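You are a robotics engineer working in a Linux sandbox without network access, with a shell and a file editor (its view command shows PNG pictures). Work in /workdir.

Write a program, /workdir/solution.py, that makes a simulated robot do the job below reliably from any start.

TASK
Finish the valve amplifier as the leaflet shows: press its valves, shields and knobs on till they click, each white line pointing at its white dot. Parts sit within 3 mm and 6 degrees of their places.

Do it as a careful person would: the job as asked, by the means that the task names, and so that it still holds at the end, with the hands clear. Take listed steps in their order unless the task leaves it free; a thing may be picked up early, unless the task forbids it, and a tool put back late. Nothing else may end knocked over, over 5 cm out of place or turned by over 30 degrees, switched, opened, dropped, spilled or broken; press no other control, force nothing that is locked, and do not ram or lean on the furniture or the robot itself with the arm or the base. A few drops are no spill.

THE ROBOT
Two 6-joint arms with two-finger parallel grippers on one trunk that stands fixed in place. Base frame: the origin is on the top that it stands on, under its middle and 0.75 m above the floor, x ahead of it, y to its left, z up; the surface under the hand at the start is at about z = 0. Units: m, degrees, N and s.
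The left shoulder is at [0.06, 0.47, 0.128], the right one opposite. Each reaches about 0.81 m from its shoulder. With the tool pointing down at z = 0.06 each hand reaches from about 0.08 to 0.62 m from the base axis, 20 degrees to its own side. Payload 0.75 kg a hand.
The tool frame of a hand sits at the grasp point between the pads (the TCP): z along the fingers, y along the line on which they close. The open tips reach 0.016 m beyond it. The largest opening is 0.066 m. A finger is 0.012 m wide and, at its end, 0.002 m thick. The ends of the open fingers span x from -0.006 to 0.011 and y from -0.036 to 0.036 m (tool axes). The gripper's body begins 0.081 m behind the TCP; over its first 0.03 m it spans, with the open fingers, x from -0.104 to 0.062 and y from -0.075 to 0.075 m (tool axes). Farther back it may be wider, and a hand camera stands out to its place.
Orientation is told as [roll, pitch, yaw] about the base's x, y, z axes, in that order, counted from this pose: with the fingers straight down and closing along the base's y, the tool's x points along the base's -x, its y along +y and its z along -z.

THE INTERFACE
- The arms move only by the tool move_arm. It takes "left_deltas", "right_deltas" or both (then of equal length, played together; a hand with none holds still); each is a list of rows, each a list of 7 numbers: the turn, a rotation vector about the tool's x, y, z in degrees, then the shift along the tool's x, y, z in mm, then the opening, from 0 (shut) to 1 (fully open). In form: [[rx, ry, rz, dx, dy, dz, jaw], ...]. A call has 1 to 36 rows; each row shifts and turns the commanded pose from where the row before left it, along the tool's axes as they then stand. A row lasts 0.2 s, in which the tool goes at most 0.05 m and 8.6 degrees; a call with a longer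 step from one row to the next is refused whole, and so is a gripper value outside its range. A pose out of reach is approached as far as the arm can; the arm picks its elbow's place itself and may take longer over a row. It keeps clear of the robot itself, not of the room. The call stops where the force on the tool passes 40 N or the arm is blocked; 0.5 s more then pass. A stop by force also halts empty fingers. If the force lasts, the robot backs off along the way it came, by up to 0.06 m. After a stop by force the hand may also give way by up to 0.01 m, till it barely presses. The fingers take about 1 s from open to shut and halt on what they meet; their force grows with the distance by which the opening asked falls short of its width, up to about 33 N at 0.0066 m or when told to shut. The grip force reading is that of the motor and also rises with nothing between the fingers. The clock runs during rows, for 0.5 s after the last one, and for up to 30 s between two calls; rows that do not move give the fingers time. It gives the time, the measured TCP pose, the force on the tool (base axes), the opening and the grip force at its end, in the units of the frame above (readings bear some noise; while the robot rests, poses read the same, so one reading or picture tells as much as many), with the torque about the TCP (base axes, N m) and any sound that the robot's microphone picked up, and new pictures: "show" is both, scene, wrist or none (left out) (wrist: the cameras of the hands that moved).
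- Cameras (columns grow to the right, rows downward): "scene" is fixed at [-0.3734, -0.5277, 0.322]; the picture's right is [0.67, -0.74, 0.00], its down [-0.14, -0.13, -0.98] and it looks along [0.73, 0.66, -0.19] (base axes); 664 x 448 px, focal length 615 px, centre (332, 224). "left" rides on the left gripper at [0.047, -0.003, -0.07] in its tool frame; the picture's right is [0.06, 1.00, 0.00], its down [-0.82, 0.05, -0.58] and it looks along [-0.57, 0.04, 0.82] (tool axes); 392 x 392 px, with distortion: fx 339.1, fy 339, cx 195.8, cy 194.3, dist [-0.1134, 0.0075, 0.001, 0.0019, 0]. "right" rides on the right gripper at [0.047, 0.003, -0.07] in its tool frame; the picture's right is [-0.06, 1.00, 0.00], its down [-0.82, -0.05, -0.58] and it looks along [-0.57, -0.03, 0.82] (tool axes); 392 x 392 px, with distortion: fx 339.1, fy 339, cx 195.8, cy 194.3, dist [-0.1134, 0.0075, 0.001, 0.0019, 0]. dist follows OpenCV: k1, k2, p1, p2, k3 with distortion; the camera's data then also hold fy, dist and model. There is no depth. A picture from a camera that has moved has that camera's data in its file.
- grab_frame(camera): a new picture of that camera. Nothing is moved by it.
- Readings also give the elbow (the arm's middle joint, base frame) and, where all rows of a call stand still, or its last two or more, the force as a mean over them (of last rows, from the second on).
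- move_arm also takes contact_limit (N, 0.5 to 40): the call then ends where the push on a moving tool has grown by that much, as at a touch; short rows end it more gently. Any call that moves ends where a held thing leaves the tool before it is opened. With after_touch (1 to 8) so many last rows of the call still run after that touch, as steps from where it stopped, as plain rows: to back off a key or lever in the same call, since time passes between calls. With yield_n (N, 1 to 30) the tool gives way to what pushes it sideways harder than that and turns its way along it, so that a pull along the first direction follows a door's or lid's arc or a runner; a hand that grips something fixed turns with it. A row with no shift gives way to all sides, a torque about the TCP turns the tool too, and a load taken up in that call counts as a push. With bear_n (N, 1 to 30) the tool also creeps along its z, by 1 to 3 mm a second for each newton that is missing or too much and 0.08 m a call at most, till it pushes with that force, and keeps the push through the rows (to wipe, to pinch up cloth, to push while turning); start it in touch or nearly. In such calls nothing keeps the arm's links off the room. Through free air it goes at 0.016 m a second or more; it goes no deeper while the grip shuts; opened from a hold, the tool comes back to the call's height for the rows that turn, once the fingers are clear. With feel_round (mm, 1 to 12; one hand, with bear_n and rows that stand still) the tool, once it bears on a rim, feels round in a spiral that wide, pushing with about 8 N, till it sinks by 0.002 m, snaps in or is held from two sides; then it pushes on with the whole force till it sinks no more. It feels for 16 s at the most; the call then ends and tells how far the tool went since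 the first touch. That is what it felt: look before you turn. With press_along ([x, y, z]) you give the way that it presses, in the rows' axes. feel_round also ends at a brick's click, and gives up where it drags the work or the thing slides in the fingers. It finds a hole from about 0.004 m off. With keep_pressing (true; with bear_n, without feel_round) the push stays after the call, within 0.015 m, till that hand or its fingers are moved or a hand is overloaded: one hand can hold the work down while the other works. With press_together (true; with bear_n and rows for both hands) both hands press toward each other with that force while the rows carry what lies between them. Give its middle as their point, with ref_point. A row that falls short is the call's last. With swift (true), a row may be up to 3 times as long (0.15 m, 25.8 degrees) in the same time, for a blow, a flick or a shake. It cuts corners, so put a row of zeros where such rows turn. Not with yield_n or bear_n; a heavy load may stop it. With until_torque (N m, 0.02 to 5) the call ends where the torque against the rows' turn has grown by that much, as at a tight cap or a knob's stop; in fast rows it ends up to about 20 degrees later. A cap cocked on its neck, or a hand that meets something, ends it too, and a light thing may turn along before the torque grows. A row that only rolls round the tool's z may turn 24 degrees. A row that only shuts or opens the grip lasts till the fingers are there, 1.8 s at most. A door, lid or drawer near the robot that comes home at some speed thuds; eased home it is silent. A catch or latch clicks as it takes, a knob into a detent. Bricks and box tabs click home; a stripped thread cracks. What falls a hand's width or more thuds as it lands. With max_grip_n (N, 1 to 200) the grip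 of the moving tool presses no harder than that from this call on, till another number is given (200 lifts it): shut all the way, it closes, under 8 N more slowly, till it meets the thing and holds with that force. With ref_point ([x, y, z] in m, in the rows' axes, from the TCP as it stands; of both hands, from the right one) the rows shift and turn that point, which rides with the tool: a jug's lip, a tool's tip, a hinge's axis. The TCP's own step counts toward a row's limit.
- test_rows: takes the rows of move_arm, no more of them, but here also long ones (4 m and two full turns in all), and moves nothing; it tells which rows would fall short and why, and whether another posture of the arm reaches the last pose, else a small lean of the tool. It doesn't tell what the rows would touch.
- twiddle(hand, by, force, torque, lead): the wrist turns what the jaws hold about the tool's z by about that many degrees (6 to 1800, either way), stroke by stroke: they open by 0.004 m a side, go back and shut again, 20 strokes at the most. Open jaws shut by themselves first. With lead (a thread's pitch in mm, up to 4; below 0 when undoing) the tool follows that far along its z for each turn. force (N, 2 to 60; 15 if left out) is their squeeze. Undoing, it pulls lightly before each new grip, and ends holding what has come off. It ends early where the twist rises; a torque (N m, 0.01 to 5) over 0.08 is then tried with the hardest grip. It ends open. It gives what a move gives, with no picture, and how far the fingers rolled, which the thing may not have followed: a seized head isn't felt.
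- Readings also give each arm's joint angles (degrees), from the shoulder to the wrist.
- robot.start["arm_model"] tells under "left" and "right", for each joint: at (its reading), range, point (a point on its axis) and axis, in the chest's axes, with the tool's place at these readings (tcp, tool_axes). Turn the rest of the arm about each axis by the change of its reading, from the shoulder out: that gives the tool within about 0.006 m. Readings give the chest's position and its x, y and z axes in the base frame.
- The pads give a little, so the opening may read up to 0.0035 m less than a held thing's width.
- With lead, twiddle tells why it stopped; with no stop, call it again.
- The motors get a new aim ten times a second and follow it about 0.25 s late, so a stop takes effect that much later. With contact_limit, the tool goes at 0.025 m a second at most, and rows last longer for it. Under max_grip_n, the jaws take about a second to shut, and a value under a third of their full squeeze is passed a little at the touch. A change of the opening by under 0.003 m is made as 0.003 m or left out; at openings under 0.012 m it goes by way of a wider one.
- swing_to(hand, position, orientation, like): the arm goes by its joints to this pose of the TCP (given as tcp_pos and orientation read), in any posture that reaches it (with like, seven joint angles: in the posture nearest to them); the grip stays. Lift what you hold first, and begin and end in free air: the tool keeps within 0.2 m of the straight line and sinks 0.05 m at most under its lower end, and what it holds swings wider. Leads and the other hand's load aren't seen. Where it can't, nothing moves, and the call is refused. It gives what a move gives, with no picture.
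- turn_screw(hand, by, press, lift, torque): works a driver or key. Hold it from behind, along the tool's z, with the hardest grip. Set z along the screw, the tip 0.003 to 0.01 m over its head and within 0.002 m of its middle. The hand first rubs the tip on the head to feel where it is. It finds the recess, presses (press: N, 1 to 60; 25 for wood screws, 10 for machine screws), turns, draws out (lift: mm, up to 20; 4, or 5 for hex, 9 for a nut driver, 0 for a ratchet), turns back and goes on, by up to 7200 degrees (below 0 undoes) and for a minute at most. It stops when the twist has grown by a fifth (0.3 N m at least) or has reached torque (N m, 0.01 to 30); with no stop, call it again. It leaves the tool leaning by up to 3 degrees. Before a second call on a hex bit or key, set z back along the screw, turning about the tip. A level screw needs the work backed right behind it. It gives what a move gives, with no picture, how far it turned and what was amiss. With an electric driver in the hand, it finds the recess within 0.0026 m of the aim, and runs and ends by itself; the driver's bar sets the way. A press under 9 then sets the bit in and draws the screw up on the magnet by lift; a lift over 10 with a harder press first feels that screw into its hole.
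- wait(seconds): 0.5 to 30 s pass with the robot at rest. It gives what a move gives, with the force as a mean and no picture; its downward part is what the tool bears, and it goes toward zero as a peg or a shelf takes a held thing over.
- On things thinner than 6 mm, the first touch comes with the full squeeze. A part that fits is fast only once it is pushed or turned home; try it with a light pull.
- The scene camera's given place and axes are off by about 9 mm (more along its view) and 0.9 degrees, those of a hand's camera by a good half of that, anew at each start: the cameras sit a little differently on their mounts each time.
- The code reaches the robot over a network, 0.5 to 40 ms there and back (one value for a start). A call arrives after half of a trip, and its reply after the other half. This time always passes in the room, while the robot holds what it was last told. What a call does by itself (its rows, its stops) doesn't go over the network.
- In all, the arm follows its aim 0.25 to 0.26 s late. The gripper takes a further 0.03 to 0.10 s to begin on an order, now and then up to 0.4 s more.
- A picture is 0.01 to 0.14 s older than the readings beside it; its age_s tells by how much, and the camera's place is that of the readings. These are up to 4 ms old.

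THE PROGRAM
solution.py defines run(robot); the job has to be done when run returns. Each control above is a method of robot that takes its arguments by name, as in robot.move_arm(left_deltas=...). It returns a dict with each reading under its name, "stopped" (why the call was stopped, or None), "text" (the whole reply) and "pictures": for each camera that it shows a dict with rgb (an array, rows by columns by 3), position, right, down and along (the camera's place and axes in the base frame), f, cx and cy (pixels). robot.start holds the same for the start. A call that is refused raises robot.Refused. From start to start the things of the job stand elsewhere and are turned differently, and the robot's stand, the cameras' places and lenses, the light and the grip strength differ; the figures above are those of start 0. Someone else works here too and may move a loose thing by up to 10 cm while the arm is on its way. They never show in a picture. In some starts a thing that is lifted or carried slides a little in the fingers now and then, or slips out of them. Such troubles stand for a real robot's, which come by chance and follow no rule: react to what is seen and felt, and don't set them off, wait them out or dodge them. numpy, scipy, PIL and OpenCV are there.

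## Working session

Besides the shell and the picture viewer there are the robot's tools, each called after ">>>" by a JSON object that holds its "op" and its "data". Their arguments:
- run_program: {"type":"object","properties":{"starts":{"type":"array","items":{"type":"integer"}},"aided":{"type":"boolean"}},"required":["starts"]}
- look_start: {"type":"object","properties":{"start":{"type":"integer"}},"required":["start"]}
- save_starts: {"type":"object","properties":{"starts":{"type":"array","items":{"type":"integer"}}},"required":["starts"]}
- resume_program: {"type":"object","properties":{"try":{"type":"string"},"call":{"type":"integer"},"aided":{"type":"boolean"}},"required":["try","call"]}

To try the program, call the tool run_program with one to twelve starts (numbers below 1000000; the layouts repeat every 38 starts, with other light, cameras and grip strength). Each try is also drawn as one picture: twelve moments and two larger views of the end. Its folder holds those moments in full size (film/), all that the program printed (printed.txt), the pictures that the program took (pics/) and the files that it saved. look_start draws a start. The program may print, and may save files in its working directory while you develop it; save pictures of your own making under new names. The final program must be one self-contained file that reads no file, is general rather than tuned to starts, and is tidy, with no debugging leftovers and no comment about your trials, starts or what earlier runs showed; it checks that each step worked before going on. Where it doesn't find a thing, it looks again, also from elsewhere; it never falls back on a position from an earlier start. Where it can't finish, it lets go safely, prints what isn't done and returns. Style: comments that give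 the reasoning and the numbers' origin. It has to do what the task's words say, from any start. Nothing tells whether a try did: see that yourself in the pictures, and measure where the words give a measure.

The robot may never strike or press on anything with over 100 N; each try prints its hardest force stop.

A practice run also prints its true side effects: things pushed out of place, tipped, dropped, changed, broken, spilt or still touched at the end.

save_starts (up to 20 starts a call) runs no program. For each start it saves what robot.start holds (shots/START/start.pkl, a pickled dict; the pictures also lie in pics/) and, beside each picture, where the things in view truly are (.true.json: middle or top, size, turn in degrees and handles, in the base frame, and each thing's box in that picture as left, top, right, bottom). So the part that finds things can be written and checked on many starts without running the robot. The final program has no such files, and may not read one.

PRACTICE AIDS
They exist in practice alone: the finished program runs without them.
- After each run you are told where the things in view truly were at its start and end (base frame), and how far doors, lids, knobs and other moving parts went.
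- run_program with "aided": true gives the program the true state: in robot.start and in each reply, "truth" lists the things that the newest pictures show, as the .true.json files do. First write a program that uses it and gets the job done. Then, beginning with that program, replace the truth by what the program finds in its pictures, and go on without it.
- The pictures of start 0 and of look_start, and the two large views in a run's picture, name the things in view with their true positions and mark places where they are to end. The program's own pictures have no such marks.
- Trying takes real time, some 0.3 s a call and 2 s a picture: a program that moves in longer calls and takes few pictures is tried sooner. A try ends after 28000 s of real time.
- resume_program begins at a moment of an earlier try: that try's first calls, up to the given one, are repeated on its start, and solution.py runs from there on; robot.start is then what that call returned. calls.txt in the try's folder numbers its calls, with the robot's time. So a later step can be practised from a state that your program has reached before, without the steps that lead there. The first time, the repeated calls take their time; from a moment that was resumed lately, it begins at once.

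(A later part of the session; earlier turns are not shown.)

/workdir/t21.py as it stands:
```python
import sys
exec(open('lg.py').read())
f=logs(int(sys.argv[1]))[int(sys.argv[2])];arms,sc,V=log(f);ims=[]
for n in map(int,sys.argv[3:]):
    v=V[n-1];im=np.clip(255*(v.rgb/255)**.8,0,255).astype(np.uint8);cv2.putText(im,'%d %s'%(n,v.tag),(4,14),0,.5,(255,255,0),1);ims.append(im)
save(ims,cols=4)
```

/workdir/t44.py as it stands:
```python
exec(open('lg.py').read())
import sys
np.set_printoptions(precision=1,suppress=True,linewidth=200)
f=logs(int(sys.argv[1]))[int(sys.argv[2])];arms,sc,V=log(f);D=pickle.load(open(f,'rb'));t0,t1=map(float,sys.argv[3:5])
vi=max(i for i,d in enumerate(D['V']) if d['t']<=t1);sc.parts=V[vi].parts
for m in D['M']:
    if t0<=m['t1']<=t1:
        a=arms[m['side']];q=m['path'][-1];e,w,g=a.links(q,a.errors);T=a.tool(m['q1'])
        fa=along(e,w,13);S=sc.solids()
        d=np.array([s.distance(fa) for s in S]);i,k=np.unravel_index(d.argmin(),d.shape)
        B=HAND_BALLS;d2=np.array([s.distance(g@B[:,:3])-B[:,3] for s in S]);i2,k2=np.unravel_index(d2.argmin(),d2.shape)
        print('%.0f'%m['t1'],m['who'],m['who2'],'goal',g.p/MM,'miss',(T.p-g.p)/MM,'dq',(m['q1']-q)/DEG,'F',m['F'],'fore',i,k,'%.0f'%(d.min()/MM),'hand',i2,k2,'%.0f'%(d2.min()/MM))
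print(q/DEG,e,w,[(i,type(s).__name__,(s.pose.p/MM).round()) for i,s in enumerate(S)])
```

>>> {"op": "run_program", "data": {"starts": [18,22,23,24,25,26,30,31,32,33,34,35], "aided": true}}

```text
start 18: the program ran to its end; ended at 2091 s after 1050 calls; force stops 0; side effects: none; picture: runs/037_start18/film.png
truly, at the start (base frame, m): valve amplifier middle [0.355, 0.032, 0.051], turned -89.0 degrees; short valve middle [0.239, 0.384, 0.015], turned 9.0 degrees; short valve middle [0.198, 0.152, 0.015], turned 80.0 degrees; tall valve middle [0.366, 0.373, 0.015], turned 177.0 degrees; tall valve middle [0.307, 0.173, 0.042], turned -64.0 degrees; valve shield middle [0.34, -0.143, 0.046], turned -97.0 degrees; valve shield middle [0.348, -0.212, 0.026], turned -166.0 degrees; pointer knob middle [0.237, -0.124, 0.017], turned -97.0 degrees; pointer knob middle [0.284, -0.13, 0.017], turned 86.0 degrees; pointer knob middle [0.207, -0.225, 0.017], turned -24.0 degrees; valve board middle [0.295, 0.265, 0.012], turned -90.0 degrees; knob board middle [0.287, -0.171, 0.004], turned -97.0 degrees; amplifier leaflet middle [0.584, 0.083, 0.133], turned -85.0 degrees; red plug middle [0.262, -0.291, 0.007], turned 90.0 degrees; red patch lead middle [0.392, -0.312, 0.003]; red plug middle [0.262, -0.333, 0.007], turned 90.0 degrees
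truly, at the end (base frame, m): valve amplifier middle [0.354, 0.032, 0.051], turned -89.0 degrees; short valve middle [0.351, 0.106, 0.086], turned -89.0 degrees; short valve middle [0.352, 0.056, 0.086], turned -88.0 degrees; tall valve middle [0.354, -0.043, 0.099], turned -88.0 degrees; tall valve middle [0.353, 0.006, 0.099], turned -88.0 degrees; valve shield middle [0.352, 0.056, 0.088], turned 168.0 degrees; valve shield middle [0.351, 0.106, 0.088], turned 149.0 degrees; pointer knob middle [0.296, -0.032, 0.061], turned -90.0 degrees; pointer knob middle [0.293, 0.092, 0.061], turned -89.0 degrees; pointer knob middle [0.295, 0.03, 0.061], turned -89.0 degrees; synthesizer tune knob middle [0.358, -0.496, 0.064], turned to 135.0 degrees (shut 0.0, open 270.0); synthesizer speed knob middle [0.358, -0.552, 0.064], turned to 135.0 degrees (shut 0.0, open 270.0); synthesizer decay knob middle [0.358, -0.608, 0.064], turned to 135.0 degrees (shut 0.0, open 270.0); patch synthesizer middle [0.302, -0.58, 0.029], turned -90.0 degrees; green plug middle [0.262, -0.416, 0.007], turned 90.0 degrees; orange t-shirt middle [0.384, 0.516, 0.029], its own corners (two of the hem, then the upper outer ends) [[0.464, 0.524, 0.002], [0.393, 0.511, 0.001], [0.331, 0.614, 0.001], [0.438, 0.458, 0.001]], the middle of its top edge [0.303, 0.53, 0.009], 18% lying open
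truly, parts that move: synthesizer tune knob turns from 0 (shut) to 270 (open) degrees: 135 at the start, 135 to 135 on the way, 135 at the end; synthesizer decay knob turns from 0 (shut) to 270 (open) degrees: 135 at the start, 135 to 135 on the way, 135 at the end; synthesizer level knob turns from 0 (shut) to 270 (open) degrees: 135 at the start, 135 to 135 on the way, 135 at the end; synthesizer speed knob turns from 0 (shut) to 270 (open) degrees: 135 at the start, 135 to 135 on the way, 135 at the end
END fitted 9 cpu 249 MB 408

start 22: the program ran to its end; ended at 2191 s after 1103 calls; force stops 0; side effects: none; picture: runs/037_start22/film.png
truly, at the start (base frame, m): valve amplifier middle [0.314, 0.048, 0.051], turned 2.0 degrees; short valve middle [0.23, 0.343, 0.015], turned -103.0 degrees; short valve middle [0.234, 0.181, 0.015], turned -89.0 degrees; tall valve middle [0.47, 0.322, 0.015], turned -179.0 degrees; tall valve middle [0.33, 0.234, 0.058], turned -90.0 degrees; valve shield middle [0.356, -0.135, 0.046], turned -98.0 degrees; valve shield middle [0.323, -0.213, 0.026], turned 178.0 degrees; pointer knob middle [0.279, -0.101, 0.017], turned -65.0 degrees; pointer knob middle [0.29, -0.16, 0.017], turned -98.0 degrees; pointer knob middle [0.196, -0.182, 0.011], turned 65.0 degrees; knob board middle [0.302, -0.162, 0.004], turned -98.0 degrees; valve board middle [0.295, 0.265, 0.012], turned -90.0 degrees; red plug middle [0.262, -0.291, 0.007], turned 90.0 degrees; red patch lead middle [0.392, -0.312, 0.003]; amplifier leaflet middle [0.593, 0.057, 0.133], turned -98.0 degrees; red plug middle [0.262, -0.333, 0.007], turned 90.0 degrees
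truly, at the end (base frame, m): valve amplifier middle [0.314, 0.048, 0.051], turned 2.0 degrees; short valve middle [0.289, 0.045, 0.086], turned 3.0 degrees; short valve middle [0.239, 0.043, 0.086], turned 3.0 degrees; tall valve middle [0.389, 0.049, 0.099], turned 3.0 degrees; tall valve middle [0.34, 0.047, 0.099], turned 3.0 degrees; valve shield middle [0.289, 0.045, 0.088], turned -81.0 degrees; valve shield middle [0.239, 0.043, 0.088], turned -103.0 degrees; pointer knob middle [0.254, -0.014, 0.061], turned 3.0 degrees; pointer knob middle [0.316, -0.012, 0.061], turned 2.0 degrees; pointer knob middle [0.378, -0.01, 0.061], turned 2.0 degrees; synthesizer tune knob middle [0.358, -0.496, 0.064], turned to 135.0 degrees (shut 0.0, open 270.0); synthesizer speed knob middle [0.358, -0.552, 0.064], turned to 135.0 degrees (shut 0.0, open 270.0); synthesizer decay knob middle [0.358, -0.608, 0.064], turned to 135.0 degrees (shut 0.0, open 270.0); patch synthesizer middle [0.302, -0.58, 0.029], turned -90.0 degrees; orange t-shirt middle [0.383, 0.519, 0.033], its own corners (two of the hem, then the upper outer ends) [[0.464, 0.524, 0.002], [0.393, 0.511, 0.001], [0.331, 0.614, 0.001], [0.438, 0.458, 0.001]], the middle of its top edge [0.303, 0.531, 0.009], 17% lying open; green plug middle [0.262, -0.416, 0.007], turned 90.0 degrees
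truly, parts that move: synthesizer tune knob turns from 0 (shut) to 270 (open) degrees: 135 at the start, 135 to 135 on the way, 135 at the end; synthesizer speed knob turns from 0 (shut) to 270 (open) degrees: 135 at the start, 135 to 135 on the way, 135 at the end; synthesizer decay knob turns from 0 (shut) to 270 (open) degrees: 135 at the start, 135 to 135 on the way, 135 at the end
END fitted 9 cpu 233 MB 396

start 23: the program ran to its end; ended at 1956 s after 987 calls; force stops 0; side effects: none; picture: runs/037_start23/film.png
truly, at the start (base frame, m): valve amplifier middle [0.268, -0.026, 0.051], turned -89.0 degrees; short valve middle [0.21, 0.196, 0.045], turned -90.0 degrees; short valve middle [0.21, 0.134, 0.045], turned -90.0 degrees; tall valve middle [0.291, 0.288, 0.015], turned 13.0 degrees; tall valve middle [0.366, 0.159, 0.015], turned 89.0 degrees; valve shield middle [0.263, -0.223, 0.026], turned -102.0 degrees; valve shield middle [0.217, -0.277, 0.027], turned 144.0 degrees; pointer knob middle [0.162, -0.226, 0.017], turned -94.0 degrees; pointer knob middle [0.207, -0.219, 0.017], turned 34.0 degrees; pointer knob middle [0.159, -0.27, 0.017], turned 27.0 degrees; valve board middle [0.245, 0.165, 0.012], turned -90.0 degrees; amplifier leaflet middle [0.521, -0.055, 0.133], turned -99.0 degrees; knob board middle [0.214, -0.27, 0.004], turned -94.0 degrees; red plug middle [0.212, -0.391, 0.007], turned 90.0 degrees; red patch lead middle [0.341, -0.412, 0.003]; red plug middle [0.212, -0.433, 0.007], turned 90.0 degrees
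truly, at the end (base frame, m): valve amplifier middle [0.268, -0.026, 0.051], turned -89.0 degrees; short valve middle [0.265, 0.049, 0.086], turned -89.0 degrees; short valve middle [0.266, -0.001, 0.086], turned -89.0 degrees; tall valve middle [0.266, -0.052, 0.099], turned -89.0 degrees; tall valve middle [0.266, -0.101, 0.099], turned -89.0 degrees; valve shield middle [0.265, 0.049, 0.088], turned -129.0 degrees; valve shield middle [0.266, -0.001, 0.088], turned 6.0 degrees; pointer knob middle [0.208, -0.026, 0.061], turned -90.0 degrees; pointer knob middle [0.207, 0.036, 0.061], turned -90.0 degrees; pointer knob middle [0.208, -0.088, 0.061], turned -89.0 degrees; synthesizer tune knob middle [0.308, -0.596, 0.064], turned to 135.0 degrees (shut 0.0, open 270.0); orange t-shirt middle [0.334, 0.42, 0.031], its own corners (two of the hem, then the upper outer ends) [[0.414, 0.423, 0.001], [0.344, 0.411, 0.001], [0.281, 0.514, 0.001], [0.388, 0.357, 0.001]], the middle of its top edge [0.253, 0.43, 0.008], 18% lying open; synthesizer speed knob middle [0.308, -0.652, 0.064], turned to 135.0 degrees (shut 0.0, open 270.0); red plug middle [0.212, -0.433, 0.007], turned 90.0 degrees; red plug middle [0.212, -0.391, 0.007], turned 90.0 degrees; green patch lead middle [0.341, -0.495, 0.003]
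truly, parts that move: synthesizer tune knob turns from 0 (shut) to 270 (open) degrees: 135 at the start, 135 to 135 on the way, 135 at the end; synthesizer speed knob turns from 0 (shut) to 270 (open) degrees: 135 at the start, 135 to 135 on the way, 135 at the end
END fitted 9 cpu 244 MB 378

start 24: the program ran to its end; ended at 1909 s after 968 calls; force stops 0; side effects: none; picture: runs/037_start24/film.png
truly, at the start (base frame, m): valve amplifier middle [0.307, 0.037, 0.051], turned -174.0 degrees; short valve middle [0.298, 0.361, 0.015], turned 66.0 degrees; short valve middle [0.262, 0.233, 0.045], turned -90.0 degrees; tall valve middle [0.371, 0.365, 0.015], turned 86.0 degrees; tall valve middle [0.332, 0.234, 0.058], turned -90.0 degrees; valve shield middle [0.345, -0.128, 0.046], turned -90.0 degrees; valve shield middle [0.366, -0.189, 0.026], turned -146.0 degrees; pointer knob middle [0.206, -0.095, 0.013], turned -112.0 degrees; pointer knob middle [0.298, -0.117, 0.017], turned 32.0 degrees; knob board middle [0.295, -0.162, 0.004], turned -90.0 degrees; valve board middle [0.297, 0.265, 0.012], turned -90.0 degrees; red patch lead middle [0.392, -0.312, 0.003]; amplifier leaflet middle [0.588, 0.074, 0.133], turned -83.0 degrees; green plug middle [0.262, -0.374, 0.007], turned 90.0 degrees; green patch lead middle [0.392, -0.394, 0.003]; orange t-shirt middle [0.384, 0.519, 0.034], its own corners (two of the hem, then the upper outer ends) [[0.464, 0.523, 0.001], [0.393, 0.511, 0.001], [0.331, 0.614, 0.001], [0.438, 0.458, 0.001]], the middle of its top edge [0.304, 0.531, 0.01], 17% lying open
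truly, at the end (base frame, m): valve amplifier middle [0.307, 0.037, 0.051], turned -174.0 degrees; short valve middle [0.331, 0.042, 0.086], turned -174.0 degrees; short valve middle [0.381, 0.047, 0.086], turned -174.0 degrees; tall valve middle [0.232, 0.032, 0.099], turned -173.0 degrees; tall valve middle [0.28, 0.037, 0.099], turned -174.0 degrees; valve shield middle [0.331, 0.042, 0.088], turned 112.0 degrees; valve shield middle [0.381, 0.047, 0.088], turned -127.0 degrees; pointer knob middle [0.239, 0.091, 0.061], turned -174.0 degrees; pointer knob middle [0.3, 0.097, 0.061], turned -171.0 degrees; pointer knob middle [0.362, 0.104, 0.061], turned -177.0 degrees; synthesizer tune knob middle [0.358, -0.496, 0.064], turned to 135.0 degrees (shut 0.0, open 270.0); synthesizer speed knob middle [0.358, -0.552, 0.064], turned to 135.0 degrees (shut 0.0, open 270.0); synthesizer decay knob middle [0.358, -0.608, 0.064], turned to 135.0 degrees (shut 0.0, open 270.0); patch synthesizer middle [0.302, -0.58, 0.029], turned -90.0 degrees; orange t-shirt middle [0.384, 0.519, 0.034], its own corners (two of the hem, then the upper outer ends) [[0.464, 0.523, 0.001], [0.393, 0.511, 0.001], [0.331, 0.614, 0.001], [0.438, 0.458, 0.001]], the middle of its top edge [0.304, 0.531, 0.01], 17% lying open; green plug middle [0.262, -0.416, 0.007], turned 90.0 degrees
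truly, parts that move: synthesizer tune knob turns from 0 (shut) to 270 (open) degrees: 135 at the start, 135 to 135 on the way, 135 at the end; synthesizer speed knob turns from 0 (shut) to 270 (open) degrees: 135 at the start, 135 to 135 on the way, 135 at the end; synthesizer decay knob turns from 0 (shut) to 270 (open) degrees: 135 at the start, 135 to 135 on the way, 135 at the end
END fitted 9 cpu 177 MB 364

start 25: the program ran to its end; ended at 3545 s after 1589 calls; force stops 0; side effects: none; picture: runs/037_start25/film.png
truly, at the start (base frame, m): valve amplifier middle [0.312, 0.071, 0.051], turned 1.0 degrees; short valve middle [0.261, 0.277, 0.045], turned -89.0 degrees; short valve middle [0.262, 0.215, 0.045], turned -89.0 degrees; tall valve middle [0.331, 0.278, 0.058], turned -89.0 degrees; tall valve middle [0.332, 0.216, 0.058], turned -89.0 degrees; valve shield middle [0.428, -0.122, 0.019], turned -5.0 degrees; valve shield middle [0.388, -0.246, 0.018], turned -63.0 degrees; pointer knob middle [0.223, -0.13, 0.017], turned 148.0 degrees; pointer knob middle [0.312, -0.124, 0.017], turned 8.0 degrees; pointer knob middle [0.234, -0.201, 0.017], turned -96.0 degrees; valve board middle [0.296, 0.246, 0.012], turned -89.0 degrees; knob board middle [0.293, -0.167, 0.004], turned -96.0 degrees; red plug middle [0.262, -0.291, 0.007], turned 90.0 degrees; red patch lead middle [0.392, -0.312, 0.003]; amplifier leaflet middle [0.58, 0.087, 0.133], turned -90.0 degrees; red plug middle [0.262, -0.333, 0.007], turned 90.0 degrees
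truly, at the end (base frame, m): valve amplifier middle [0.312, 0.071, 0.051], turned 1.0 degrees; short valve middle [0.237, 0.068, 0.086], turned 1.0 degrees; short valve middle [0.287, 0.068, 0.086], turned 1.0 degrees; tall valve middle [0.338, 0.069, 0.099], turned 1.0 degrees; tall valve middle [0.387, 0.069, 0.099], turned 1.0 degrees; valve shield middle [0.287, 0.068, 0.088], turned -108.0 degrees; valve shield middle [0.237, 0.068, 0.088], turned 5.0 degrees; pointer knob middle [0.375, 0.011, 0.061], turned 1.0 degrees; pointer knob middle [0.313, 0.011, 0.061], turned 0.0 degrees; pointer knob middle [0.251, 0.01, 0.061], turned 1.0 degrees; synthesizer tune knob middle [0.358, -0.496, 0.064], turned to 135.0 degrees (shut 0.0, open 270.0); synthesizer speed knob middle [0.358, -0.552, 0.064], turned to 135.0 degrees (shut 0.0, open 270.0); synthesizer decay knob middle [0.358, -0.608, 0.064], turned to 135.0 degrees (shut 0.0, open 270.0); patch synthesizer middle [0.302, -0.58, 0.029], turned -90.0 degrees; green plug middle [0.262, -0.416, 0.007], turned 90.0 degrees; green plug middle [0.262, -0.374, 0.007], turned 90.0 degrees
truly, parts that move: synthesizer tune knob turns from 0 (shut) to 270 (open) degrees: 135 at the start, 135 to 135 on the way, 135 at the end; synthesizer speed knob turns from 0 (shut) to 270 (open) degrees: 135 at the start, 135 to 135 on the way, 135 at the end; synthesizer decay knob turns from 0 (shut) to 270 (open) degrees: 135 at the start, 135 to 135 on the way, 135 at the end; synthesizer level knob turns from 0 (shut) to 270 (open) degrees: 135 at the start, 135 to 135 on the way, 135 at the end
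Setback: no short valve is to be seen.
END fitted 9 cpu 522 MB 399

start 26: the program ran to its end; ended at 1504 s after 760 calls; force stops 0; side effects: none; picture: runs/037_start26/film.png
truly, at the start (base frame, m): valve amplifier middle [0.32, 0.02, 0.051], turned -92.0 degrees; short valve middle [0.257, 0.326, 0.015], turned 173.0 degrees; short valve middle [0.263, 0.186, 0.045], turned -86.0 degrees; tall valve middle [0.329, 0.253, 0.058], turned -86.0 degrees; tall valve middle [0.333, 0.192, 0.058], turned -86.0 degrees; valve shield middle [0.453, -0.153, 0.019], turned -179.0 degrees; valve shield middle [0.353, -0.253, 0.027], turned 117.0 degrees; pointer knob middle [0.245, -0.172, 0.017], turned -89.0 degrees; pointer knob middle [0.289, -0.211, 0.017], turned -89.0 degrees; pointer knob middle [0.266, -0.26, 0.017], turned 60.0 degrees; knob board middle [0.301, -0.211, 0.004], turned -89.0 degrees; valve board middle [0.296, 0.22, 0.012], turned -86.0 degrees; amplifier leaflet middle [0.579, 0.01, 0.133], turned -79.0 degrees; red patch lead middle [0.391, -0.362, 0.003]; orange t-shirt middle [0.385, 0.469, 0.034], its own corners (two of the hem, then the upper outer ends) [[0.464, 0.473, 0.001], [0.394, 0.461, 0.001], [0.331, 0.564, 0.001], [0.438, 0.407, 0.001]], the middle of its top edge [0.304, 0.481, 0.01], 17% lying open
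truly, at the end (base frame, m): valve amplifier middle [0.32, 0.02, 0.051], turned -92.0 degrees; short valve middle [0.318, 0.045, 0.086], turned -92.0 degrees; short valve middle [0.32, 0.095, 0.086], turned -92.0 degrees; tall valve middle [0.317, -0.006, 0.099], turned -91.0 degrees; tall valve middle [0.315, -0.055, 0.099], turned -93.0 degrees; valve shield middle [0.318, 0.045, 0.088], turned 79.0 degrees; valve shield middle [0.32, 0.095, 0.088], turned -20.0 degrees; pointer knob middle [0.261, 0.083, 0.061], turned -91.0 degrees; synthesizer tune knob middle [0.358, -0.546, 0.064], turned to 135.0 degrees (shut 0.0, open 270.0); synthesizer speed knob middle [0.358, -0.602, 0.064], turned to 135.0 degrees (shut 0.0, open 270.0); green plug middle [0.262, -0.466, 0.007], turned 90.0 degrees; green plug middle [0.262, -0.424, 0.007], turned 90.0 degrees; red plug middle [0.262, -0.383, 0.007], turned 90.0 degrees; synthesizer decay knob middle [0.358, -0.658, 0.064], turned to 135.0 degrees (shut 0.0, open 270.0); patch synthesizer middle [0.302, -0.63, 0.029], turned -90.0 degrees; red plug middle [0.262, -0.341, 0.007], turned 90.0 degrees
truly, parts that move: synthesizer tune knob turns from 0 (shut) to 270 (open) degrees: 135 at the start, 135 to 135 on the way, 135 at the end; synthesizer speed knob turns from 0 (shut) to 270 (open) degrees: 135 at the start, 135 to 135 on the way, 135 at the end; synthesizer decay knob turns from 0 (shut) to 270 (open) degrees: 135 at the start, 135 to 135 on the way, 135 at the end
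END fitted 9 cpu 149 MB 383

start 30: the program ran to its end; ended at 2527 s after 1293 calls; force stops 0; side effects: none; picture: runs/037_start30/film.png
truly, at the start (base frame, m): valve amplifier middle [0.351, 0.06, 0.051], turned 92.0 degrees; short valve middle [0.189, 0.397, 0.015], turned -74.0 degrees; short valve middle [0.177, 0.231, 0.015], turned -172.0 degrees; tall valve middle [0.33, 0.296, 0.058], turned -90.0 degrees; tall valve middle [0.33, 0.234, 0.058], turned -90.0 degrees; valve shield middle [0.368, -0.108, 0.026], turned 148.0 degrees; valve shield middle [0.343, -0.204, 0.046], turned -97.0 degrees; pointer knob middle [0.238, -0.158, 0.017], turned 176.0 degrees; pointer knob middle [0.314, -0.081, 0.011], turned -177.0 degrees; pointer knob middle [0.238, -0.198, 0.017], turned -97.0 degrees; valve board middle [0.295, 0.265, 0.012], turned -90.0 degrees; knob board middle [0.298, -0.164, 0.004], turned -97.0 degrees; amplifier leaflet middle [0.58, 0.135, 0.133], turned -95.0 degrees; red plug middle [0.262, -0.291, 0.007], turned 90.0 degrees; red patch lead middle [0.392, -0.312, 0.003]; red plug middle [0.262, -0.333, 0.007], turned 90.0 degrees
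truly, at the end (base frame, m): valve amplifier middle [0.351, 0.06, 0.051], turned 92.0 degrees; tall valve middle [0.352, 0.086, 0.099], turned 92.0 degrees; tall valve middle [0.35, 0.135, 0.099], turned 92.0 degrees; valve shield middle [0.355, -0.015, 0.088], turned -19.0 degrees; valve shield middle [0.354, 0.035, 0.088], turned -23.0 degrees; pointer knob middle [0.413, 0.0, 0.061], turned 92.0 degrees; pointer knob middle [0.409, 0.124, 0.061], turned 91.0 degrees; pointer knob middle [0.411, 0.062, 0.061], turned 91.0 degrees; synthesizer tune knob middle [0.358, -0.496, 0.064], turned to 135.0 degrees (shut 0.0, open 270.0); synthesizer speed knob middle [0.358, -0.552, 0.064], turned to 135.0 degrees (shut 0.0, open 270.0); synthesizer decay knob middle [0.358, -0.608, 0.064], turned to 135.0 degrees (shut 0.0, open 270.0); patch synthesizer middle [0.302, -0.58, 0.029], turned -90.0 degrees; green plug middle [0.262, -0.416, 0.007], turned 90.0 degrees; orange t-shirt middle [0.385, 0.519, 0.033], its own corners (two of the hem, then the upper outer ends) [[0.464, 0.523, 0.001], [0.393, 0.511, 0.001], [0.331, 0.614, 0.001], [0.438, 0.458, 0.001]], the middle of its top edge [0.304, 0.531, 0.01], 17% lying open; green plug middle [0.262, -0.374, 0.007], turned 90.0 degrees; synthesizer level knob middle [0.358, -0.664, 0.064], turned to 135.0 degrees (shut 0.0, open 270.0)
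truly, parts that move: synthesizer tune knob turns from 0 (shut) to 270 (open) degrees: 135 at the start, 135 to 135 on the way, 135 at the end; synthesizer speed knob turns from 0 (shut) to 270 (open) degrees: 135 at the start, 135 to 135 on the way, 135 at the end; synthesizer decay knob turns from 0 (shut) to 270 (open) degrees: 135 at the start, 135 to 135 on the way, 135 at the end; window handle turns from 0 (shut) to 90 (open) degrees: 0 at the start, 0 to 0 on the way, 0 at the end; synthesizer level knob turns from 0 (shut) to 270 (open) degrees: 135 at the start, 135 to 135 on the way, 135 at the end
Setback: a shield has slid so that the hand has no room.
Setback: the hand met something on its way down.
Setback: a knob is not where it was.
END fitted 9 cpu 221 MB 390

start 31: the program ran to its end; ended at 1745 s after 862 calls; force stops 0; side effects: none; picture: runs/037_start31/film.png
truly, at the start (base frame, m): valve amplifier middle [0.301, 0.107, 0.051], turned -16.0 degrees; short valve middle [0.266, 0.421, 0.015], turned -4.0 degrees; short valve middle [0.262, 0.284, 0.045], turned -90.0 degrees; tall valve middle [0.333, 0.345, 0.058], turned -90.0 degrees; tall valve middle [0.332, 0.283, 0.058], turned -90.0 degrees; valve shield middle [0.361, -0.074, 0.026], turned -137.0 degrees; valve shield middle [0.308, -0.149, 0.026], turned 110.0 degrees; pointer knob middle [0.254, -0.065, 0.017], turned 109.0 degrees; pointer knob middle [0.289, -0.126, 0.017], turned -85.0 degrees; pointer knob middle [0.235, -0.157, 0.017], turned -80.0 degrees; knob board middle [0.301, -0.125, 0.004], turned -85.0 degrees; valve board middle [0.298, 0.314, 0.012], turned -90.0 degrees; red plug middle [0.262, -0.241, 0.007], turned 90.0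 degrees; amplifier leaflet middle [0.554, 0.052, 0.133], turned -91.0 degrees; red plug middle [0.262, -0.283, 0.007], turned 90.0 degrees; red patch lead middle [0.392, -0.262, 0.003]
truly, at the end (base frame, m): valve amplifier middle [0.301, 0.107, 0.051], turned -16.0 degrees; short valve middle [0.277, 0.112, 0.086], turned -16.0 degrees; short valve middle [0.228, 0.125, 0.086], turned -16.0 degrees; tall valve middle [0.326, 0.098, 0.099], turned -16.0 degrees; tall valve middle [0.373, 0.085, 0.099], turned -17.0 degrees; valve shield middle [0.228, 0.125, 0.088], turned -120.0 degrees; valve shield middle [0.277, 0.112, 0.088], turned 5.0 degrees; pointer knob middle [0.285, 0.049, 0.061], turned -16.0 degrees; pointer knob middle [0.225, 0.066, 0.061], turned -16.0 degrees; pointer knob middle [0.345, 0.033, 0.061], turned -16.0 degrees; synthesizer tune knob middle [0.358, -0.446, 0.064], turned to 135.0 degrees (shut 0.0, open 270.0); synthesizer speed knob middle [0.358, -0.502, 0.064], turned to 135.0 degrees (shut 0.0, open 270.0); synthesizer decay knob middle [0.358, -0.558, 0.064], turned to 135.0 degrees (shut 0.0, open 270.0); patch synthesizer middle [0.302, -0.53, 0.029], turned -90.0 degrees; synthesizer level knob middle [0.358, -0.614, 0.064], turned to 135.0 degrees (shut 0.0, open 270.0); orange t-shirt middle [0.384, 0.569, 0.033], its own corners (two of the hem, then the upper outer ends) [[0.464, 0.573, 0.001], [0.393, 0.561, 0.001], [0.331, 0.664, 0.001], [0.438, 0.508, 0.001]], the middle of its top edge [0.304, 0.581, 0.01], 17% lying open
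truly, parts that move: synthesizer tune knob turns from 0 (shut) to 270 (open) degrees: 135 at the start, 135 to 135 on the way, 135 at the end; synthesizer speed knob turns from 0 (shut) to 270 (open) degrees: 135 at the start, 135 to 135 on the way, 135 at the end; synthesizer decay knob turns from 0 (shut) to 270 (open) degrees: 135 at the start, 135 to 135 on the way, 135 at the end; synthesizer level knob turns from 0 (shut) to 270 (open) degrees: 135 at the start, 135 to 135 on the way, 135 at the end
Setback: stopped in row 4 (left hand): the held thing left the tool; the commanded pose is now the measured one.
Setback: a shield has slipped out.
END fitted 9 cpu 183 MB 383

start 32: the program ran to its end; ended at 2522 s after 1249 calls; force stops 0; side effects: none; picture: runs/037_start32/film.png
truly, at the start (base frame, m): valve amplifier middle [0.32, 0.076, 0.051], turned -87.0 degrees; short valve middle [0.263, 0.32, 0.045], turned -87.0 degrees; short valve middle [0.105, 0.203, 0.015], turned -177.0 degrees; tall valve middle [0.352, 0.429, 0.015], turned -92.0 degrees; tall valve middle [0.336, 0.261, 0.058], turned -87.0 degrees; valve shield middle [0.331, -0.109, 0.027], turned -103.0 degrees; valve shield middle [0.35, -0.192, 0.046], turned -91.0 degrees; pointer knob middle [0.265, -0.102, 0.017], turned 147.0 degrees; pointer knob middle [0.289, -0.157, 0.017], turned -91.0 degrees; pointer knob middle [0.236, -0.206, 0.017], turned -144.0 degrees; valve board middle [0.299, 0.291, 0.012], turned -87.0 degrees; knob board middle [0.301, -0.157, 0.004], turned -91.0 degrees; amplifier leaflet middle [0.566, 0.07, 0.133], turned -86.0 degrees; red plug middle [0.262, -0.291, 0.007], turned 90.0 degrees; red patch lead middle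 [0.392, -0.312, 0.003]; orange t-shirt middle [0.384, 0.519, 0.034], its own corners (two of the hem, then the upper outer ends) [[0.464, 0.523, 0.001], [0.393, 0.511, 0.001], [0.331, 0.614, 0.001], [0.438, 0.458, 0.001]], the middle of its top edge [0.304, 0.531, 0.01], 17% lying open
truly, at the end (base frame, m): valve amplifier middle [0.32, 0.076, 0.051], turned -87.0 degrees; short valve middle [0.314, 0.151, 0.086], turned -87.0 degrees; short valve middle [0.316, 0.101, 0.086], turned -87.0 degrees; tall valve middle [0.321, 0.001, 0.099], turned -87.0 degrees; tall valve middle [0.319, 0.05, 0.099], turned -87.0 degrees; valve shield middle [0.314, 0.151, 0.088], turned -38.0 degrees; valve shield middle [0.316, 0.101, 0.088], turned -176.0 degrees; pointer knob middle [0.26, 0.073, 0.061], turned -87.0 degrees; pointer knob middle [0.263, 0.011, 0.061], turned -88.0 degrees; pointer knob middle [0.257, 0.135, 0.061], turned -84.0 degrees; synthesizer tune knob middle [0.358, -0.496, 0.064], turned to 135.0 degrees (shut 0.0, open 270.0); synthesizer speed knob middle [0.358, -0.552, 0.064], turned to 135.0 degrees (shut 0.0, open 270.0); synthesizer decay knob middle [0.358, -0.608, 0.064], turned to 135.0 degrees (shut 0.0, open 270.0); patch synthesizer middle [0.302, -0.58, 0.029], turned -90.0 degrees; green plug middle [0.262, -0.416, 0.007], turned 90.0 degrees; green plug middle [0.262, -0.374, 0.007], turned 90.0 degrees
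truly, parts that move: synthesizer tune knob turns from 0 (shut) to 270 (open) degrees: 135 at the start, 135 to 135 on the way, 135 at the end; synthesizer speed knob turns from 0 (shut) to 270 (open) degrees: 135 at the start, 135 to 135 on the way, 135 at the end; synthesizer decay knob turns from 0 (shut) to 270 (open) degrees: 135 at the start, 135 to 135 on the way, 135 at the end
Setback: a fitted part has popped out.
Setback: a knob has slid so that the hand has no room.
END fitted 9 cpu 295 MB 408

start 33: the program ran to its end; ended at 2056 s after 1022 calls; force stops 0; side effects: none; picture: runs/037_start33/film.png
truly, at the start (base frame, m): valve amplifier middle [0.299, 0.068, 0.051], turned -91.0 degrees; short valve middle [0.26, 0.296, 0.045], turned -90.0 degrees; short valve middle [0.205, 0.265, 0.02], turned -172.0 degrees; tall valve middle [0.33, 0.296, 0.058], turned -90.0 degrees; tall valve middle [0.33, 0.234, 0.058], turned -90.0 degrees; valve shield middle [0.316, -0.119, 0.026], turned 162.0 degrees; valve shield middle [0.333, -0.201, 0.026], turned 152.0 degrees; pointer knob middle [0.217, -0.088, 0.009], turned -42.0 degrees; pointer knob middle [0.262, -0.186, 0.017], turned -93.0 degrees; pointer knob middle [0.213, -0.222, 0.017], turned -77.0 degrees; valve board middle [0.295, 0.265, 0.012], turned -90.0 degrees; knob board middle [0.258, -0.171, 0.004], turned -77.0 degrees; amplifier leaflet middle [0.574, 0.146, 0.133], turned -87.0 degrees; red plug middle [0.262, -0.291, 0.007], turned 90.0 degrees; red patch lead middle [0.391, -0.312, 0.003]; red plug middle [0.262, -0.333, 0.007], turned 90.0 degrees
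truly, at the end (base frame, m): valve amplifier middle [0.299, 0.068, 0.051], turned -91.0 degrees; short valve middle [0.298, 0.143, 0.086], turned -90.0 degrees; tall valve middle [0.297, 0.042, 0.099], turned -90.0 degrees; tall valve middle [0.296, -0.007, 0.099], turned -90.0 degrees; valve shield middle [0.297, 0.093, 0.088], turned 76.0 degrees; valve shield middle [0.298, 0.143, 0.088], turned 57.0 degrees; pointer knob middle [0.239, 0.006, 0.061], turned -91.0 degrees; pointer knob middle [0.239, 0.068, 0.061], turned -90.0 degrees; pointer knob middle [0.24, 0.13, 0.061], turned -91.0 degrees; synthesizer tune knob middle [0.358, -0.496, 0.064], turned to 135.0 degrees (shut 0.0, open 270.0); synthesizer speed knob middle [0.358, -0.552, 0.064], turned to 135.0 degrees (shut 0.0, open 270.0); synthesizer decay knob middle [0.358, -0.608, 0.064], turned to 135.0 degrees (shut 0.0, open 270.0); patch synthesizer middle [0.302, -0.58, 0.029], turned -90.0 degrees; orange t-shirt middle [0.384, 0.519, 0.032], its own corners (two of the hem, then the upper outer ends) [[0.464, 0.523, 0.001], [0.394, 0.511, 0.001], [0.331, 0.614, 0.001], [0.438, 0.457, 0.001]], the middle of its top edge [0.304, 0.53, 0.009], 17% lying open; green plug middle [0.262, -0.416, 0.007], turned 90.0 degrees; green plug middle [0.262, -0.374, 0.007], turned 90.0 degrees
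truly, parts that move: synthesizer tune knob turns from 0 (shut) to 270 (open) degrees: 135 at the start, 135 to 135 on the way, 135 at the end; synthesizer speed knob turns from 0 (shut) to 270 (open) degrees: 135 at the start, 135 to 135 on the way, 135 at the end; synthesizer decay knob turns from 0 (shut) to 270 (open) degrees: 135 at the start, 135 to 135 on the way, 135 at the end
Setback: a short valve is not where it was.
END fitted 9 cpu 234 MB 407

start 34: the program ran to its end; ended at 1553 s after 784 calls; force stops 0; side effects: none; picture: runs/037_start34/film.png
truly, at the start (base frame, m): valve amplifier middle [0.307, 0.074, 0.051], turned -10.0 degrees; short valve middle [0.26, 0.296, 0.045], turned -90.0 degrees; short valve middle [0.26, 0.234, 0.045], turned -90.0 degrees; tall valve middle [0.431, 0.329, 0.015], turned -169.0 degrees; tall valve middle [0.33, 0.234, 0.058], turned -90.0 degrees; valve shield middle [0.325, -0.119, 0.046], turned -93.0 degrees; valve shield middle [0.291, -0.206, 0.027], turned 121.0 degrees; pointer knob middle [0.221, -0.107, 0.017], turned -93.0 degrees; pointer knob middle [0.273, -0.098, 0.017], turned -92.0 degrees; pointer knob middle [0.217, -0.187, 0.017], turned -93.0 degrees; knob board middle [0.274, -0.15, 0.004], turned -93.0 degrees; valve board middle [0.295, 0.265, 0.012], turned -90.0 degrees; amplifier leaflet middle [0.592, -0.039, 0.133], turned -83.0 degrees; red plug middle [0.262, -0.291, 0.007], turned 90.0 degrees; red patch lead middle [0.392, -0.312, 0.003]; green patch lead middle [0.392, -0.394, 0.003]
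truly, at the end (base frame, m): valve amplifier middle [0.307, 0.074, 0.051], turned -10.0 degrees; short valve middle [0.233, 0.084, 0.086], turned -9.0 degrees; short valve middle [0.282, 0.076, 0.086], turned -10.0 degrees; tall valve middle [0.381, 0.059, 0.099], turned -10.0 degrees; tall valve middle [0.332, 0.067, 0.099], turned -10.0 degrees; valve shield middle [0.282, 0.076, 0.088], turned 152.0 degrees; valve shield middle [0.233, 0.084, 0.088], turned 110.0 degrees; pointer knob middle [0.236, 0.025, 0.061], turned -11.0 degrees; pointer knob middle [0.297, 0.014, 0.061], turned -10.0 degrees; pointer knob middle [0.358, 0.004, 0.061], turned -10.0 degrees; synthesizer tune knob middle [0.358, -0.496, 0.064], turned to 135.0 degrees (shut 0.0, open 270.0); synthesizer speed knob middle [0.358, -0.552, 0.064], turned to 135.0 degrees (shut 0.0, open 270.0); synthesizer decay knob middle [0.358, -0.608, 0.064], turned to 135.0 degrees (shut 0.0, open 270.0); patch synthesizer middle [0.302, -0.58, 0.029], turned -90.0 degrees; orange t-shirt middle [0.383, 0.52, 0.033], its own corners (two of the hem, then the upper outer ends) [[0.464, 0.523, 0.001], [0.393, 0.511, 0.001], [0.331, 0.614, 0.001], [0.438, 0.458, 0.001]], the middle of its top edge [0.303, 0.53, 0.009], 18% lying open; green plug middle [0.262, -0.416, 0.007], turned 90.0 degrees
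truly, parts that move: synthesizer tune knob turns from 0 (shut) to 270 (open) degrees: 135 at the start, 135 to 135 on the way, 135 at the end; synthesizer speed knob turns from 0 (shut) to 270 (open) degrees: 135 at the start, 135 to 135 on the way, 135 at the end; synthesizer decay knob turns from 0 (shut) to 270 (open) degrees: 135 at the start, 135 to 135 on the way, 135 at the end
END fitted 9 cpu 146 MB 370

start 35: the program ran to its end; ended at 1991 s after 1012 calls; force stops 0; side effects: none; picture: runs/037_start35/film.png
truly, at the start (base frame, m): valve amplifier middle [0.305, 0.05, 0.051], turned -90.0 degrees; short valve middle [0.26, 0.296, 0.045], turned -90.0 degrees; short valve middle [0.22, 0.182, 0.015], turned -91.0 degrees; tall valve middle [0.33, 0.296, 0.058], turned -90.0 degrees; tall valve middle [0.33, 0.234, 0.058], turned -90.0 degrees; valve shield middle [0.324, -0.108, 0.026], turned -163.0 degrees; valve shield middle [0.367, -0.222, 0.026], turned -178.0 degrees; pointer knob middle [0.248, -0.158, 0.017], turned 103.0 degrees; pointer knob middle [0.29, -0.163, 0.017], turned -94.0 degrees; pointer knob middle [0.257, -0.203, 0.017], turned 142.0 degrees; knob board middle [0.302, -0.164, 0.004], turned -94.0 degrees; valve board middle [0.295, 0.265, 0.012], turned -90.0 degrees; red plug middle [0.262, -0.291, 0.007], turned 90.0 degrees; amplifier leaflet middle [0.544, 0.143, 0.133], turned -82.0 degrees; red patch lead middle [0.391, -0.312, 0.003]; red plug middle [0.262, -0.333, 0.007], turned 90.0 degrees
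truly, at the end (base frame, m): valve amplifier middle [0.305, 0.05, 0.051], turned -90.0 degrees; short valve middle [0.303, 0.125, 0.086], turned -89.0 degrees; short valve middle [0.303, 0.075, 0.086], turned -89.0 degrees; tall valve middle [0.303, 0.024, 0.099], turned -89.0 degrees; tall valve middle [0.303, -0.025, 0.099], turned -89.0 degrees; valve shield middle [0.303, 0.075, 0.088], turned -150.0 degrees; valve shield middle [0.303, 0.125, 0.088], turned -1.0 degrees; pointer knob middle [0.245, 0.05, 0.061], turned -90.0 degrees; pointer knob middle [0.245, 0.112, 0.061], turned -90.0 degrees; pointer knob middle [0.245, -0.012, 0.061], turned -91.0 degrees; synthesizer tune knob middle [0.358, -0.496, 0.064], turned to 135.0 degrees (shut 0.0, open 270.0); synthesizer speed knob middle [0.358, -0.552, 0.064], turned to 135.0 degrees (shut 0.0, open 270.0); synthesizer decay knob middle [0.358, -0.608, 0.064], turned to 135.0 degrees (shut 0.0, open 270.0); orange t-shirt middle [0.385, 0.519, 0.034], its own corners (two of the hem, then the upper outer ends) [[0.464, 0.523, 0.001], [0.394, 0.511, 0.001], [0.331, 0.614, 0.001], [0.438, 0.457, 0.001]], the middle of its top edge [0.304, 0.531, 0.01], 17% lying open; patch synthesizer middle [0.302, -0.58, 0.029], turned -90.0 degrees; green plug middle [0.262, -0.416, 0.007], turned 90.0 degrees
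truly, parts that move: synthesizer tune knob turns from 0 (shut) to 270 (open) degrees: 135 at the start, 135 to 135 on the way, 135 at the end; synthesizer speed knob turns from 0 (shut) to 270 (open) degrees: 135 at the start, 135 to 135 on the way, 135 at the end; synthesizer decay knob turns from 0 (shut) to 270 (open) degrees: 135 at the start, 135 to 135 on the way, 135 at the end
Setback: a knob has slid so that the hand has no room.
END fitted 9 cpu 197 MB 396
```

```bash
cd /workdir && cp -r src src_037 && python3 an.py 37 | cut -c1-300
```

```text
== start 18 moves 15 slid 1
2091 261 END 0 sync [0.21 0.73 1.  ] [1.05 0.8  1.  ]
== start 22 moves 17 slid 0
2191 266 END 0 sync [0.26 0.75 1.  ] [1.88 0.8  1.  ]
== start 23 moves 14 slid 0
1604 192   RESYNC 5.5 True
1956 239 END 0 sync [0.41 0.72 1.  ] [5.45 0.8  1.  ]
== start 24 moves 13 slid 1
1501 175 knob miss -3.2 -3.0/1.21 -3.0/1.14 -3.9/0.99 e0.4,-0.8,0.0 t0/0 y3.0
1721 200 knob miss 3.4 3.5/1.17 3.3/0.88 3.2/1.14 e0.7,-0.3,0.0 t0/0 y-3.0
1910 224 END 0 sync [0.37 0.74 1.  ] [1.66 0.8  1.  ]
== start 25 moves 12 slid 0
 375  55 search
1170 189 searched ['short valve', 'tall valve']
1170 189 search
2023 339 searched ['short valve', 'tall valve']
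2023 339 survey [1, 0, 1] shi91:0.31 shi89:0.35 kno3:0.25 kno2:0.26 kno1:0.25 tal91:0.14 MISSING cpu 345
2023 339 SETBACK no short valve is to be seen
2832 447   MOVED valve board [-2.  2.  0.] -1.0
3544 526 END 0 sync [0.15 0.75 1.  ] [0.55 0.8  1.  ]
== start 26 moves 11 slid 0
1504 183 END 0 sync [0.25 0.73 1.  ] [1.  0.8 1. ]
== start 30 moves 17 slid 3
 970 129 plan shield right c0.6 r4.5 h53 b1 p-17 roll-24 g8.0 > GOAL [358.  31.  88.] cpu 103
1011 132    SLID[1.3 0.  2.7],2 [hover e0.0,0.4,-0.5 t2/1]
1011 132 SETBACK a shield has slid so that the hand has no room
1470 177 plan knob left c7.8 r3.8 h12 b11 p-41 roll132 g4.9 > UP [413. 328.   9.] cpu 135
1495 178    pre0.35
1495 178 SETBACK the hand met something on its way down
1662 200 examine knob [ 228. -165.   -9.] n 8 q0.10 f7  e-92.8,-11.7,-25.5 t71/0 y49.0 GONE
1662 200 SETBACK a knob is not where it was
2036 257   put e-0.0,0.1,0.0 t0/0 y-4.0 CLICKED
2056 261 knob miss 4.4 4.5/1.16 4.3/1.18 4.5/1.21 e-0.0,0.1,0.0 t0/0 y-4.0
2142 272 plan knob right c21.8 r3.5 h8 b11 p-118 roll90 g4.6 > LIE [163. -39.  12.] cpu 192
2527 312 END 0 sync [0.33 0.76 1.  ] [2.01 0.8  1.  ]
== start 31 moves 10 slid 2
1054 130 plan shield left c5.6 r3.8 h53 b8 p48 roll261 g4.8 > GOAL [232. 125.  88.] cpu 131
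1127 133   STOP ['lower', 'sink', 'slide'] stopped in row 4 (left hand): the held thing left the tool; the commanded pose is now the measured one [ 50. -16. 131.  50.  34. 114.] True
1127 133    [hover e-1.9,18.1,0.4 t0/3]
1127 133 SETBACK stopped in row 4 (left hand): the held thing left the tool; the commanded pose is now the measured one
1127 133 SETBACK a shield has slipped out
1745 221 END 0 sync [0.28 0.74 1.  ] [0.95 0.8  1.  ]
== start 32 moves 14 slid 1
 329  51 search
 818 131 searched []
1488 214   MOVED valve board [-3.  1.  0.] 0.0
1645 230 plan shield right c6.7 r5.2 h63 b5 p41 roll89 g8.8 > UP [182.  84.  38.] cpu 234
1697 232   HEARD pop
1717 233    <pop> [hover e0.6,-1.8,-0.0 t0/1]
1717 233 SETBACK a fitted part has popped out
2132 266 plan knob right c3.7 r3.5 h12 b11 p-22 roll305 g3.8 > GOAL [256. 136.  61.] cpu 270
2179 270    [L1.5 c0.70 e-0.3,-0.2,-0.3 t0/0 y-2.0] 8:8.5 2:4.6 SLID[-0.1  0.  -1.4],13 [L6.0 c0.50 e-0.1,-0.2,0.8 t13/7 y-1.4]
2179 270 SETBACK a knob has slid so that the hand has no room
2322 288 knob miss 2.8 3.0/1.08 3.1/0.86 2.5/1.04 e-0.2,-0.2,0.0 t0/0 y-3.0
2522 316 END 0 sync [0.25 0.72 1.  ] [1.32 0.8  1.  ]
== start 33 moves 13 slid 0
 641  81 examine short valve [272. 386.   5.] n 4 q-0.21 f89  e-47.5,5.9,-9.9 t50/92 GONE
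 641  81 SETBACK a short valve is not where it was
2056 246 END 0 sync [0.28 0.73 1.  ] [2.47 0.8  1.  ]
== start 34 moves 11 slid 0
1553 188 END 0 sync [0.25 0.77 1.  ] [1.62 0.8  1.  ]
== start 35 moves 14 slid 1
 545  75 plan short valve left c18.0 r4.3 h4 b8 p89 roll124 g6.0 > LIE [172. 315.  15.] cpu 76
1522 176 plan knob left c5.8 r2.3 h11 b12 p-29 roll146 g2.6 > GOAL [243. 114.  61.] cpu 173
1581 180    [L-2.8 c0.73 e-0.0,-0.0,-0.4 t0/0 y-0.1] 8:7.9 2:1.0 [L25.2 c0.62 e0.6,0.0,-0.6 t0/6 y-1.1]
1581 180 SETBACK a knob has slid so that the hand has no room
1991 228 END 0 sync [0.37 0.73 1.  ] [2.79 0.8  1.  ]
```

```bash
cd /workdir && export OMP_NUM_THREADS=1 OPENBLAS_NUM_THREADS=1 && awk '$1>=1590 && $1<=1830' runs/037_start32/log.txt | cut -c1-240; python3 t44.py 37 32 1680 1700 | cut -c1-200 | head -14; echo; awk '$1>=1040 && $1<=1330' runs/037_start31/log.txt | cut -c1-240; python3 t21.py 37 31 131 132 133 134; cp v/a.png v/b.png; python3 t21.py 37 32 230 231 232 233; python3 -c "
import cv2,numpy as np
cv2.imwrite('v/a.png',np.vstack([cv2.imread('v/b.png'),cv2.imread('v/a.png')]))"
```

```text
1608 225    push shield left F14:11 F18:18 <snap> F22:22 d[-0.6  1.4  0.2] h0.2 e-0.3,-0.1,0.0 t0/0
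1614 226 amp [0.26 0.01]
1645 230 examine shield [ 332. -110.   27.] n 4 q0.27 f168  e1.4,-0.2,-0.1 t91/90 
1645 230 plan shield right c6.7 r5.2 h63 b5 p41 roll89 g8.8 > UP [182.  84.  38.] cpu 234
1685 232    pre0.07 [closed w35.2 e0.4,-0.1,0.9 t91/90]
1697 232   HEARD pop
1717 233    <pop> [hover e0.6,-1.8,-0.0 t0/1]
1717 233 SETBACK a fitted part has popped out
1753 235    [hover e0.6,-0.4,0.3 t91/90] [down w35.2 e0.7,-0.4,0.8 t91/90]
1753 236   put e-0.6,-7.2,-0.1 t91/90 
1761 237 amp [0.35 0.03]
1795 238    push shield left F14:15 F18:21 F22:20 F26:26 F30:34 F33:35 d[-0.   0.9  0.1] h0.1 e-0.3,-0.1,0.0 t0/0
1820 239    push tall valve left F14:15 F18:20 F22:26 F26:26 F30:36 F33:31 d[-0.9  0.4  0.2] h0.2 e0.4,-0.1,0.0 t0/0 y0.0
1680 settle grasp goal [ 358.8 -118.    31.3] miss [-1.4  0.5 -0.3] dq [ 0.1 -0.1  0.3  0.1 -0.1 -0.3] F [-4.6 -2.3  0.4] fore 11 12 64 hand 11 20 24
1682 settle grasp goal [ 358.8 -118.    31.3] miss [-1.3  0.4 -0.4] dq [ 0.1 -0.1  0.3  0.  -0.2 -0. ] F [2.  1.2 0. ] fore 11 12 64 hand 11 20 24
1685 slide withdraw goal [ 357.6 -118.2   56.2] miss [-0.4 -0.4 -5.7] dq [ 0.   0.9 -0.3 -0.1  0.2  0.4] F [ 1.3  0.6 -2.6] fore 11 12 77 hand 11 20 37
1690 go approach goal [300.2 -92.2 111.6] miss [-1.  -1.1 -5.1] dq [ 0.   0.6  0.2 -0.1  0.2 -0. ] F [ 4.4  4.5 -1.4] fore 11 12 150 hand 27 0 43
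1697 go approach goal [191.8 105.1 285.7] miss [ 0.7  0.6 -2.6] dq [-0.   0.2  0.   0.1 -0.1 -0.1] F [2.6 5.4 1.9] fore 0 11 156 hand 0 7 49
1699 go approach goal [183.9  80.3  88.8] miss [-1.5  0.2  1.1] dq [ 0.1 -0.1  0.1  0.1  0.   0.1] F [ 0.6 -1.9  0.5] fore 27 12 123 hand 20 6 19
[ 66.3  29.8  83.7  43.4  49.6 104.4] [ 0.1 -0.3  0.4] [ 0.2 -0.   0.2] [(0, 'Stack', array([0., 0., 0.])), (1, 'Stack', array([ 60., 470.,   0.])), (2, 'Stack', array([  60., -470.,    0.])), (3, 'Bo

1054 130 examine shield [365. -75.  27.] n 4 q0.26 f158  e-2.2,-0.9,0.7 t90/90 
1054 130 plan shield left c5.6 r3.8 h53 b8 p48 roll261 g4.8 > GOAL [232. 125.  88.] cpu 131
1106 132    pre0.25 [closed w35.7 e-2.0,-0.6,0.5 t90/90]
1127 133   STOP ['lower', 'sink', 'slide'] stopped in row 4 (left hand): the held thing left the tool; the commanded pose is now the measured one [ 50. -16. 131.  50.  34. 114.] True
1127 133    [hover e-1.9,18.1,0.4 t0/3]
1127 133 SETBACK stopped in row 4 (left hand): the held thing left the tool; the commanded pose is now the measured one
1127 133 SETBACK a shield has slipped out
1133 134 amp [0.07 0.  ]
1282 166 survey [1, 1, 1] shi90:0.33 kno2:0.39 kno2:0.34 kno2:0.33  cpu 159
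1323 170 examine shield [180. -91.  19.] n 4 q0.34 f178  e-2.4,0.6,0.4 t90/90 
1323 170 plan shield left c4.1 r4.3 h60 b6 p38 roll270 g4.7 > GOAL [232. 125.  88.] cpu 164
```

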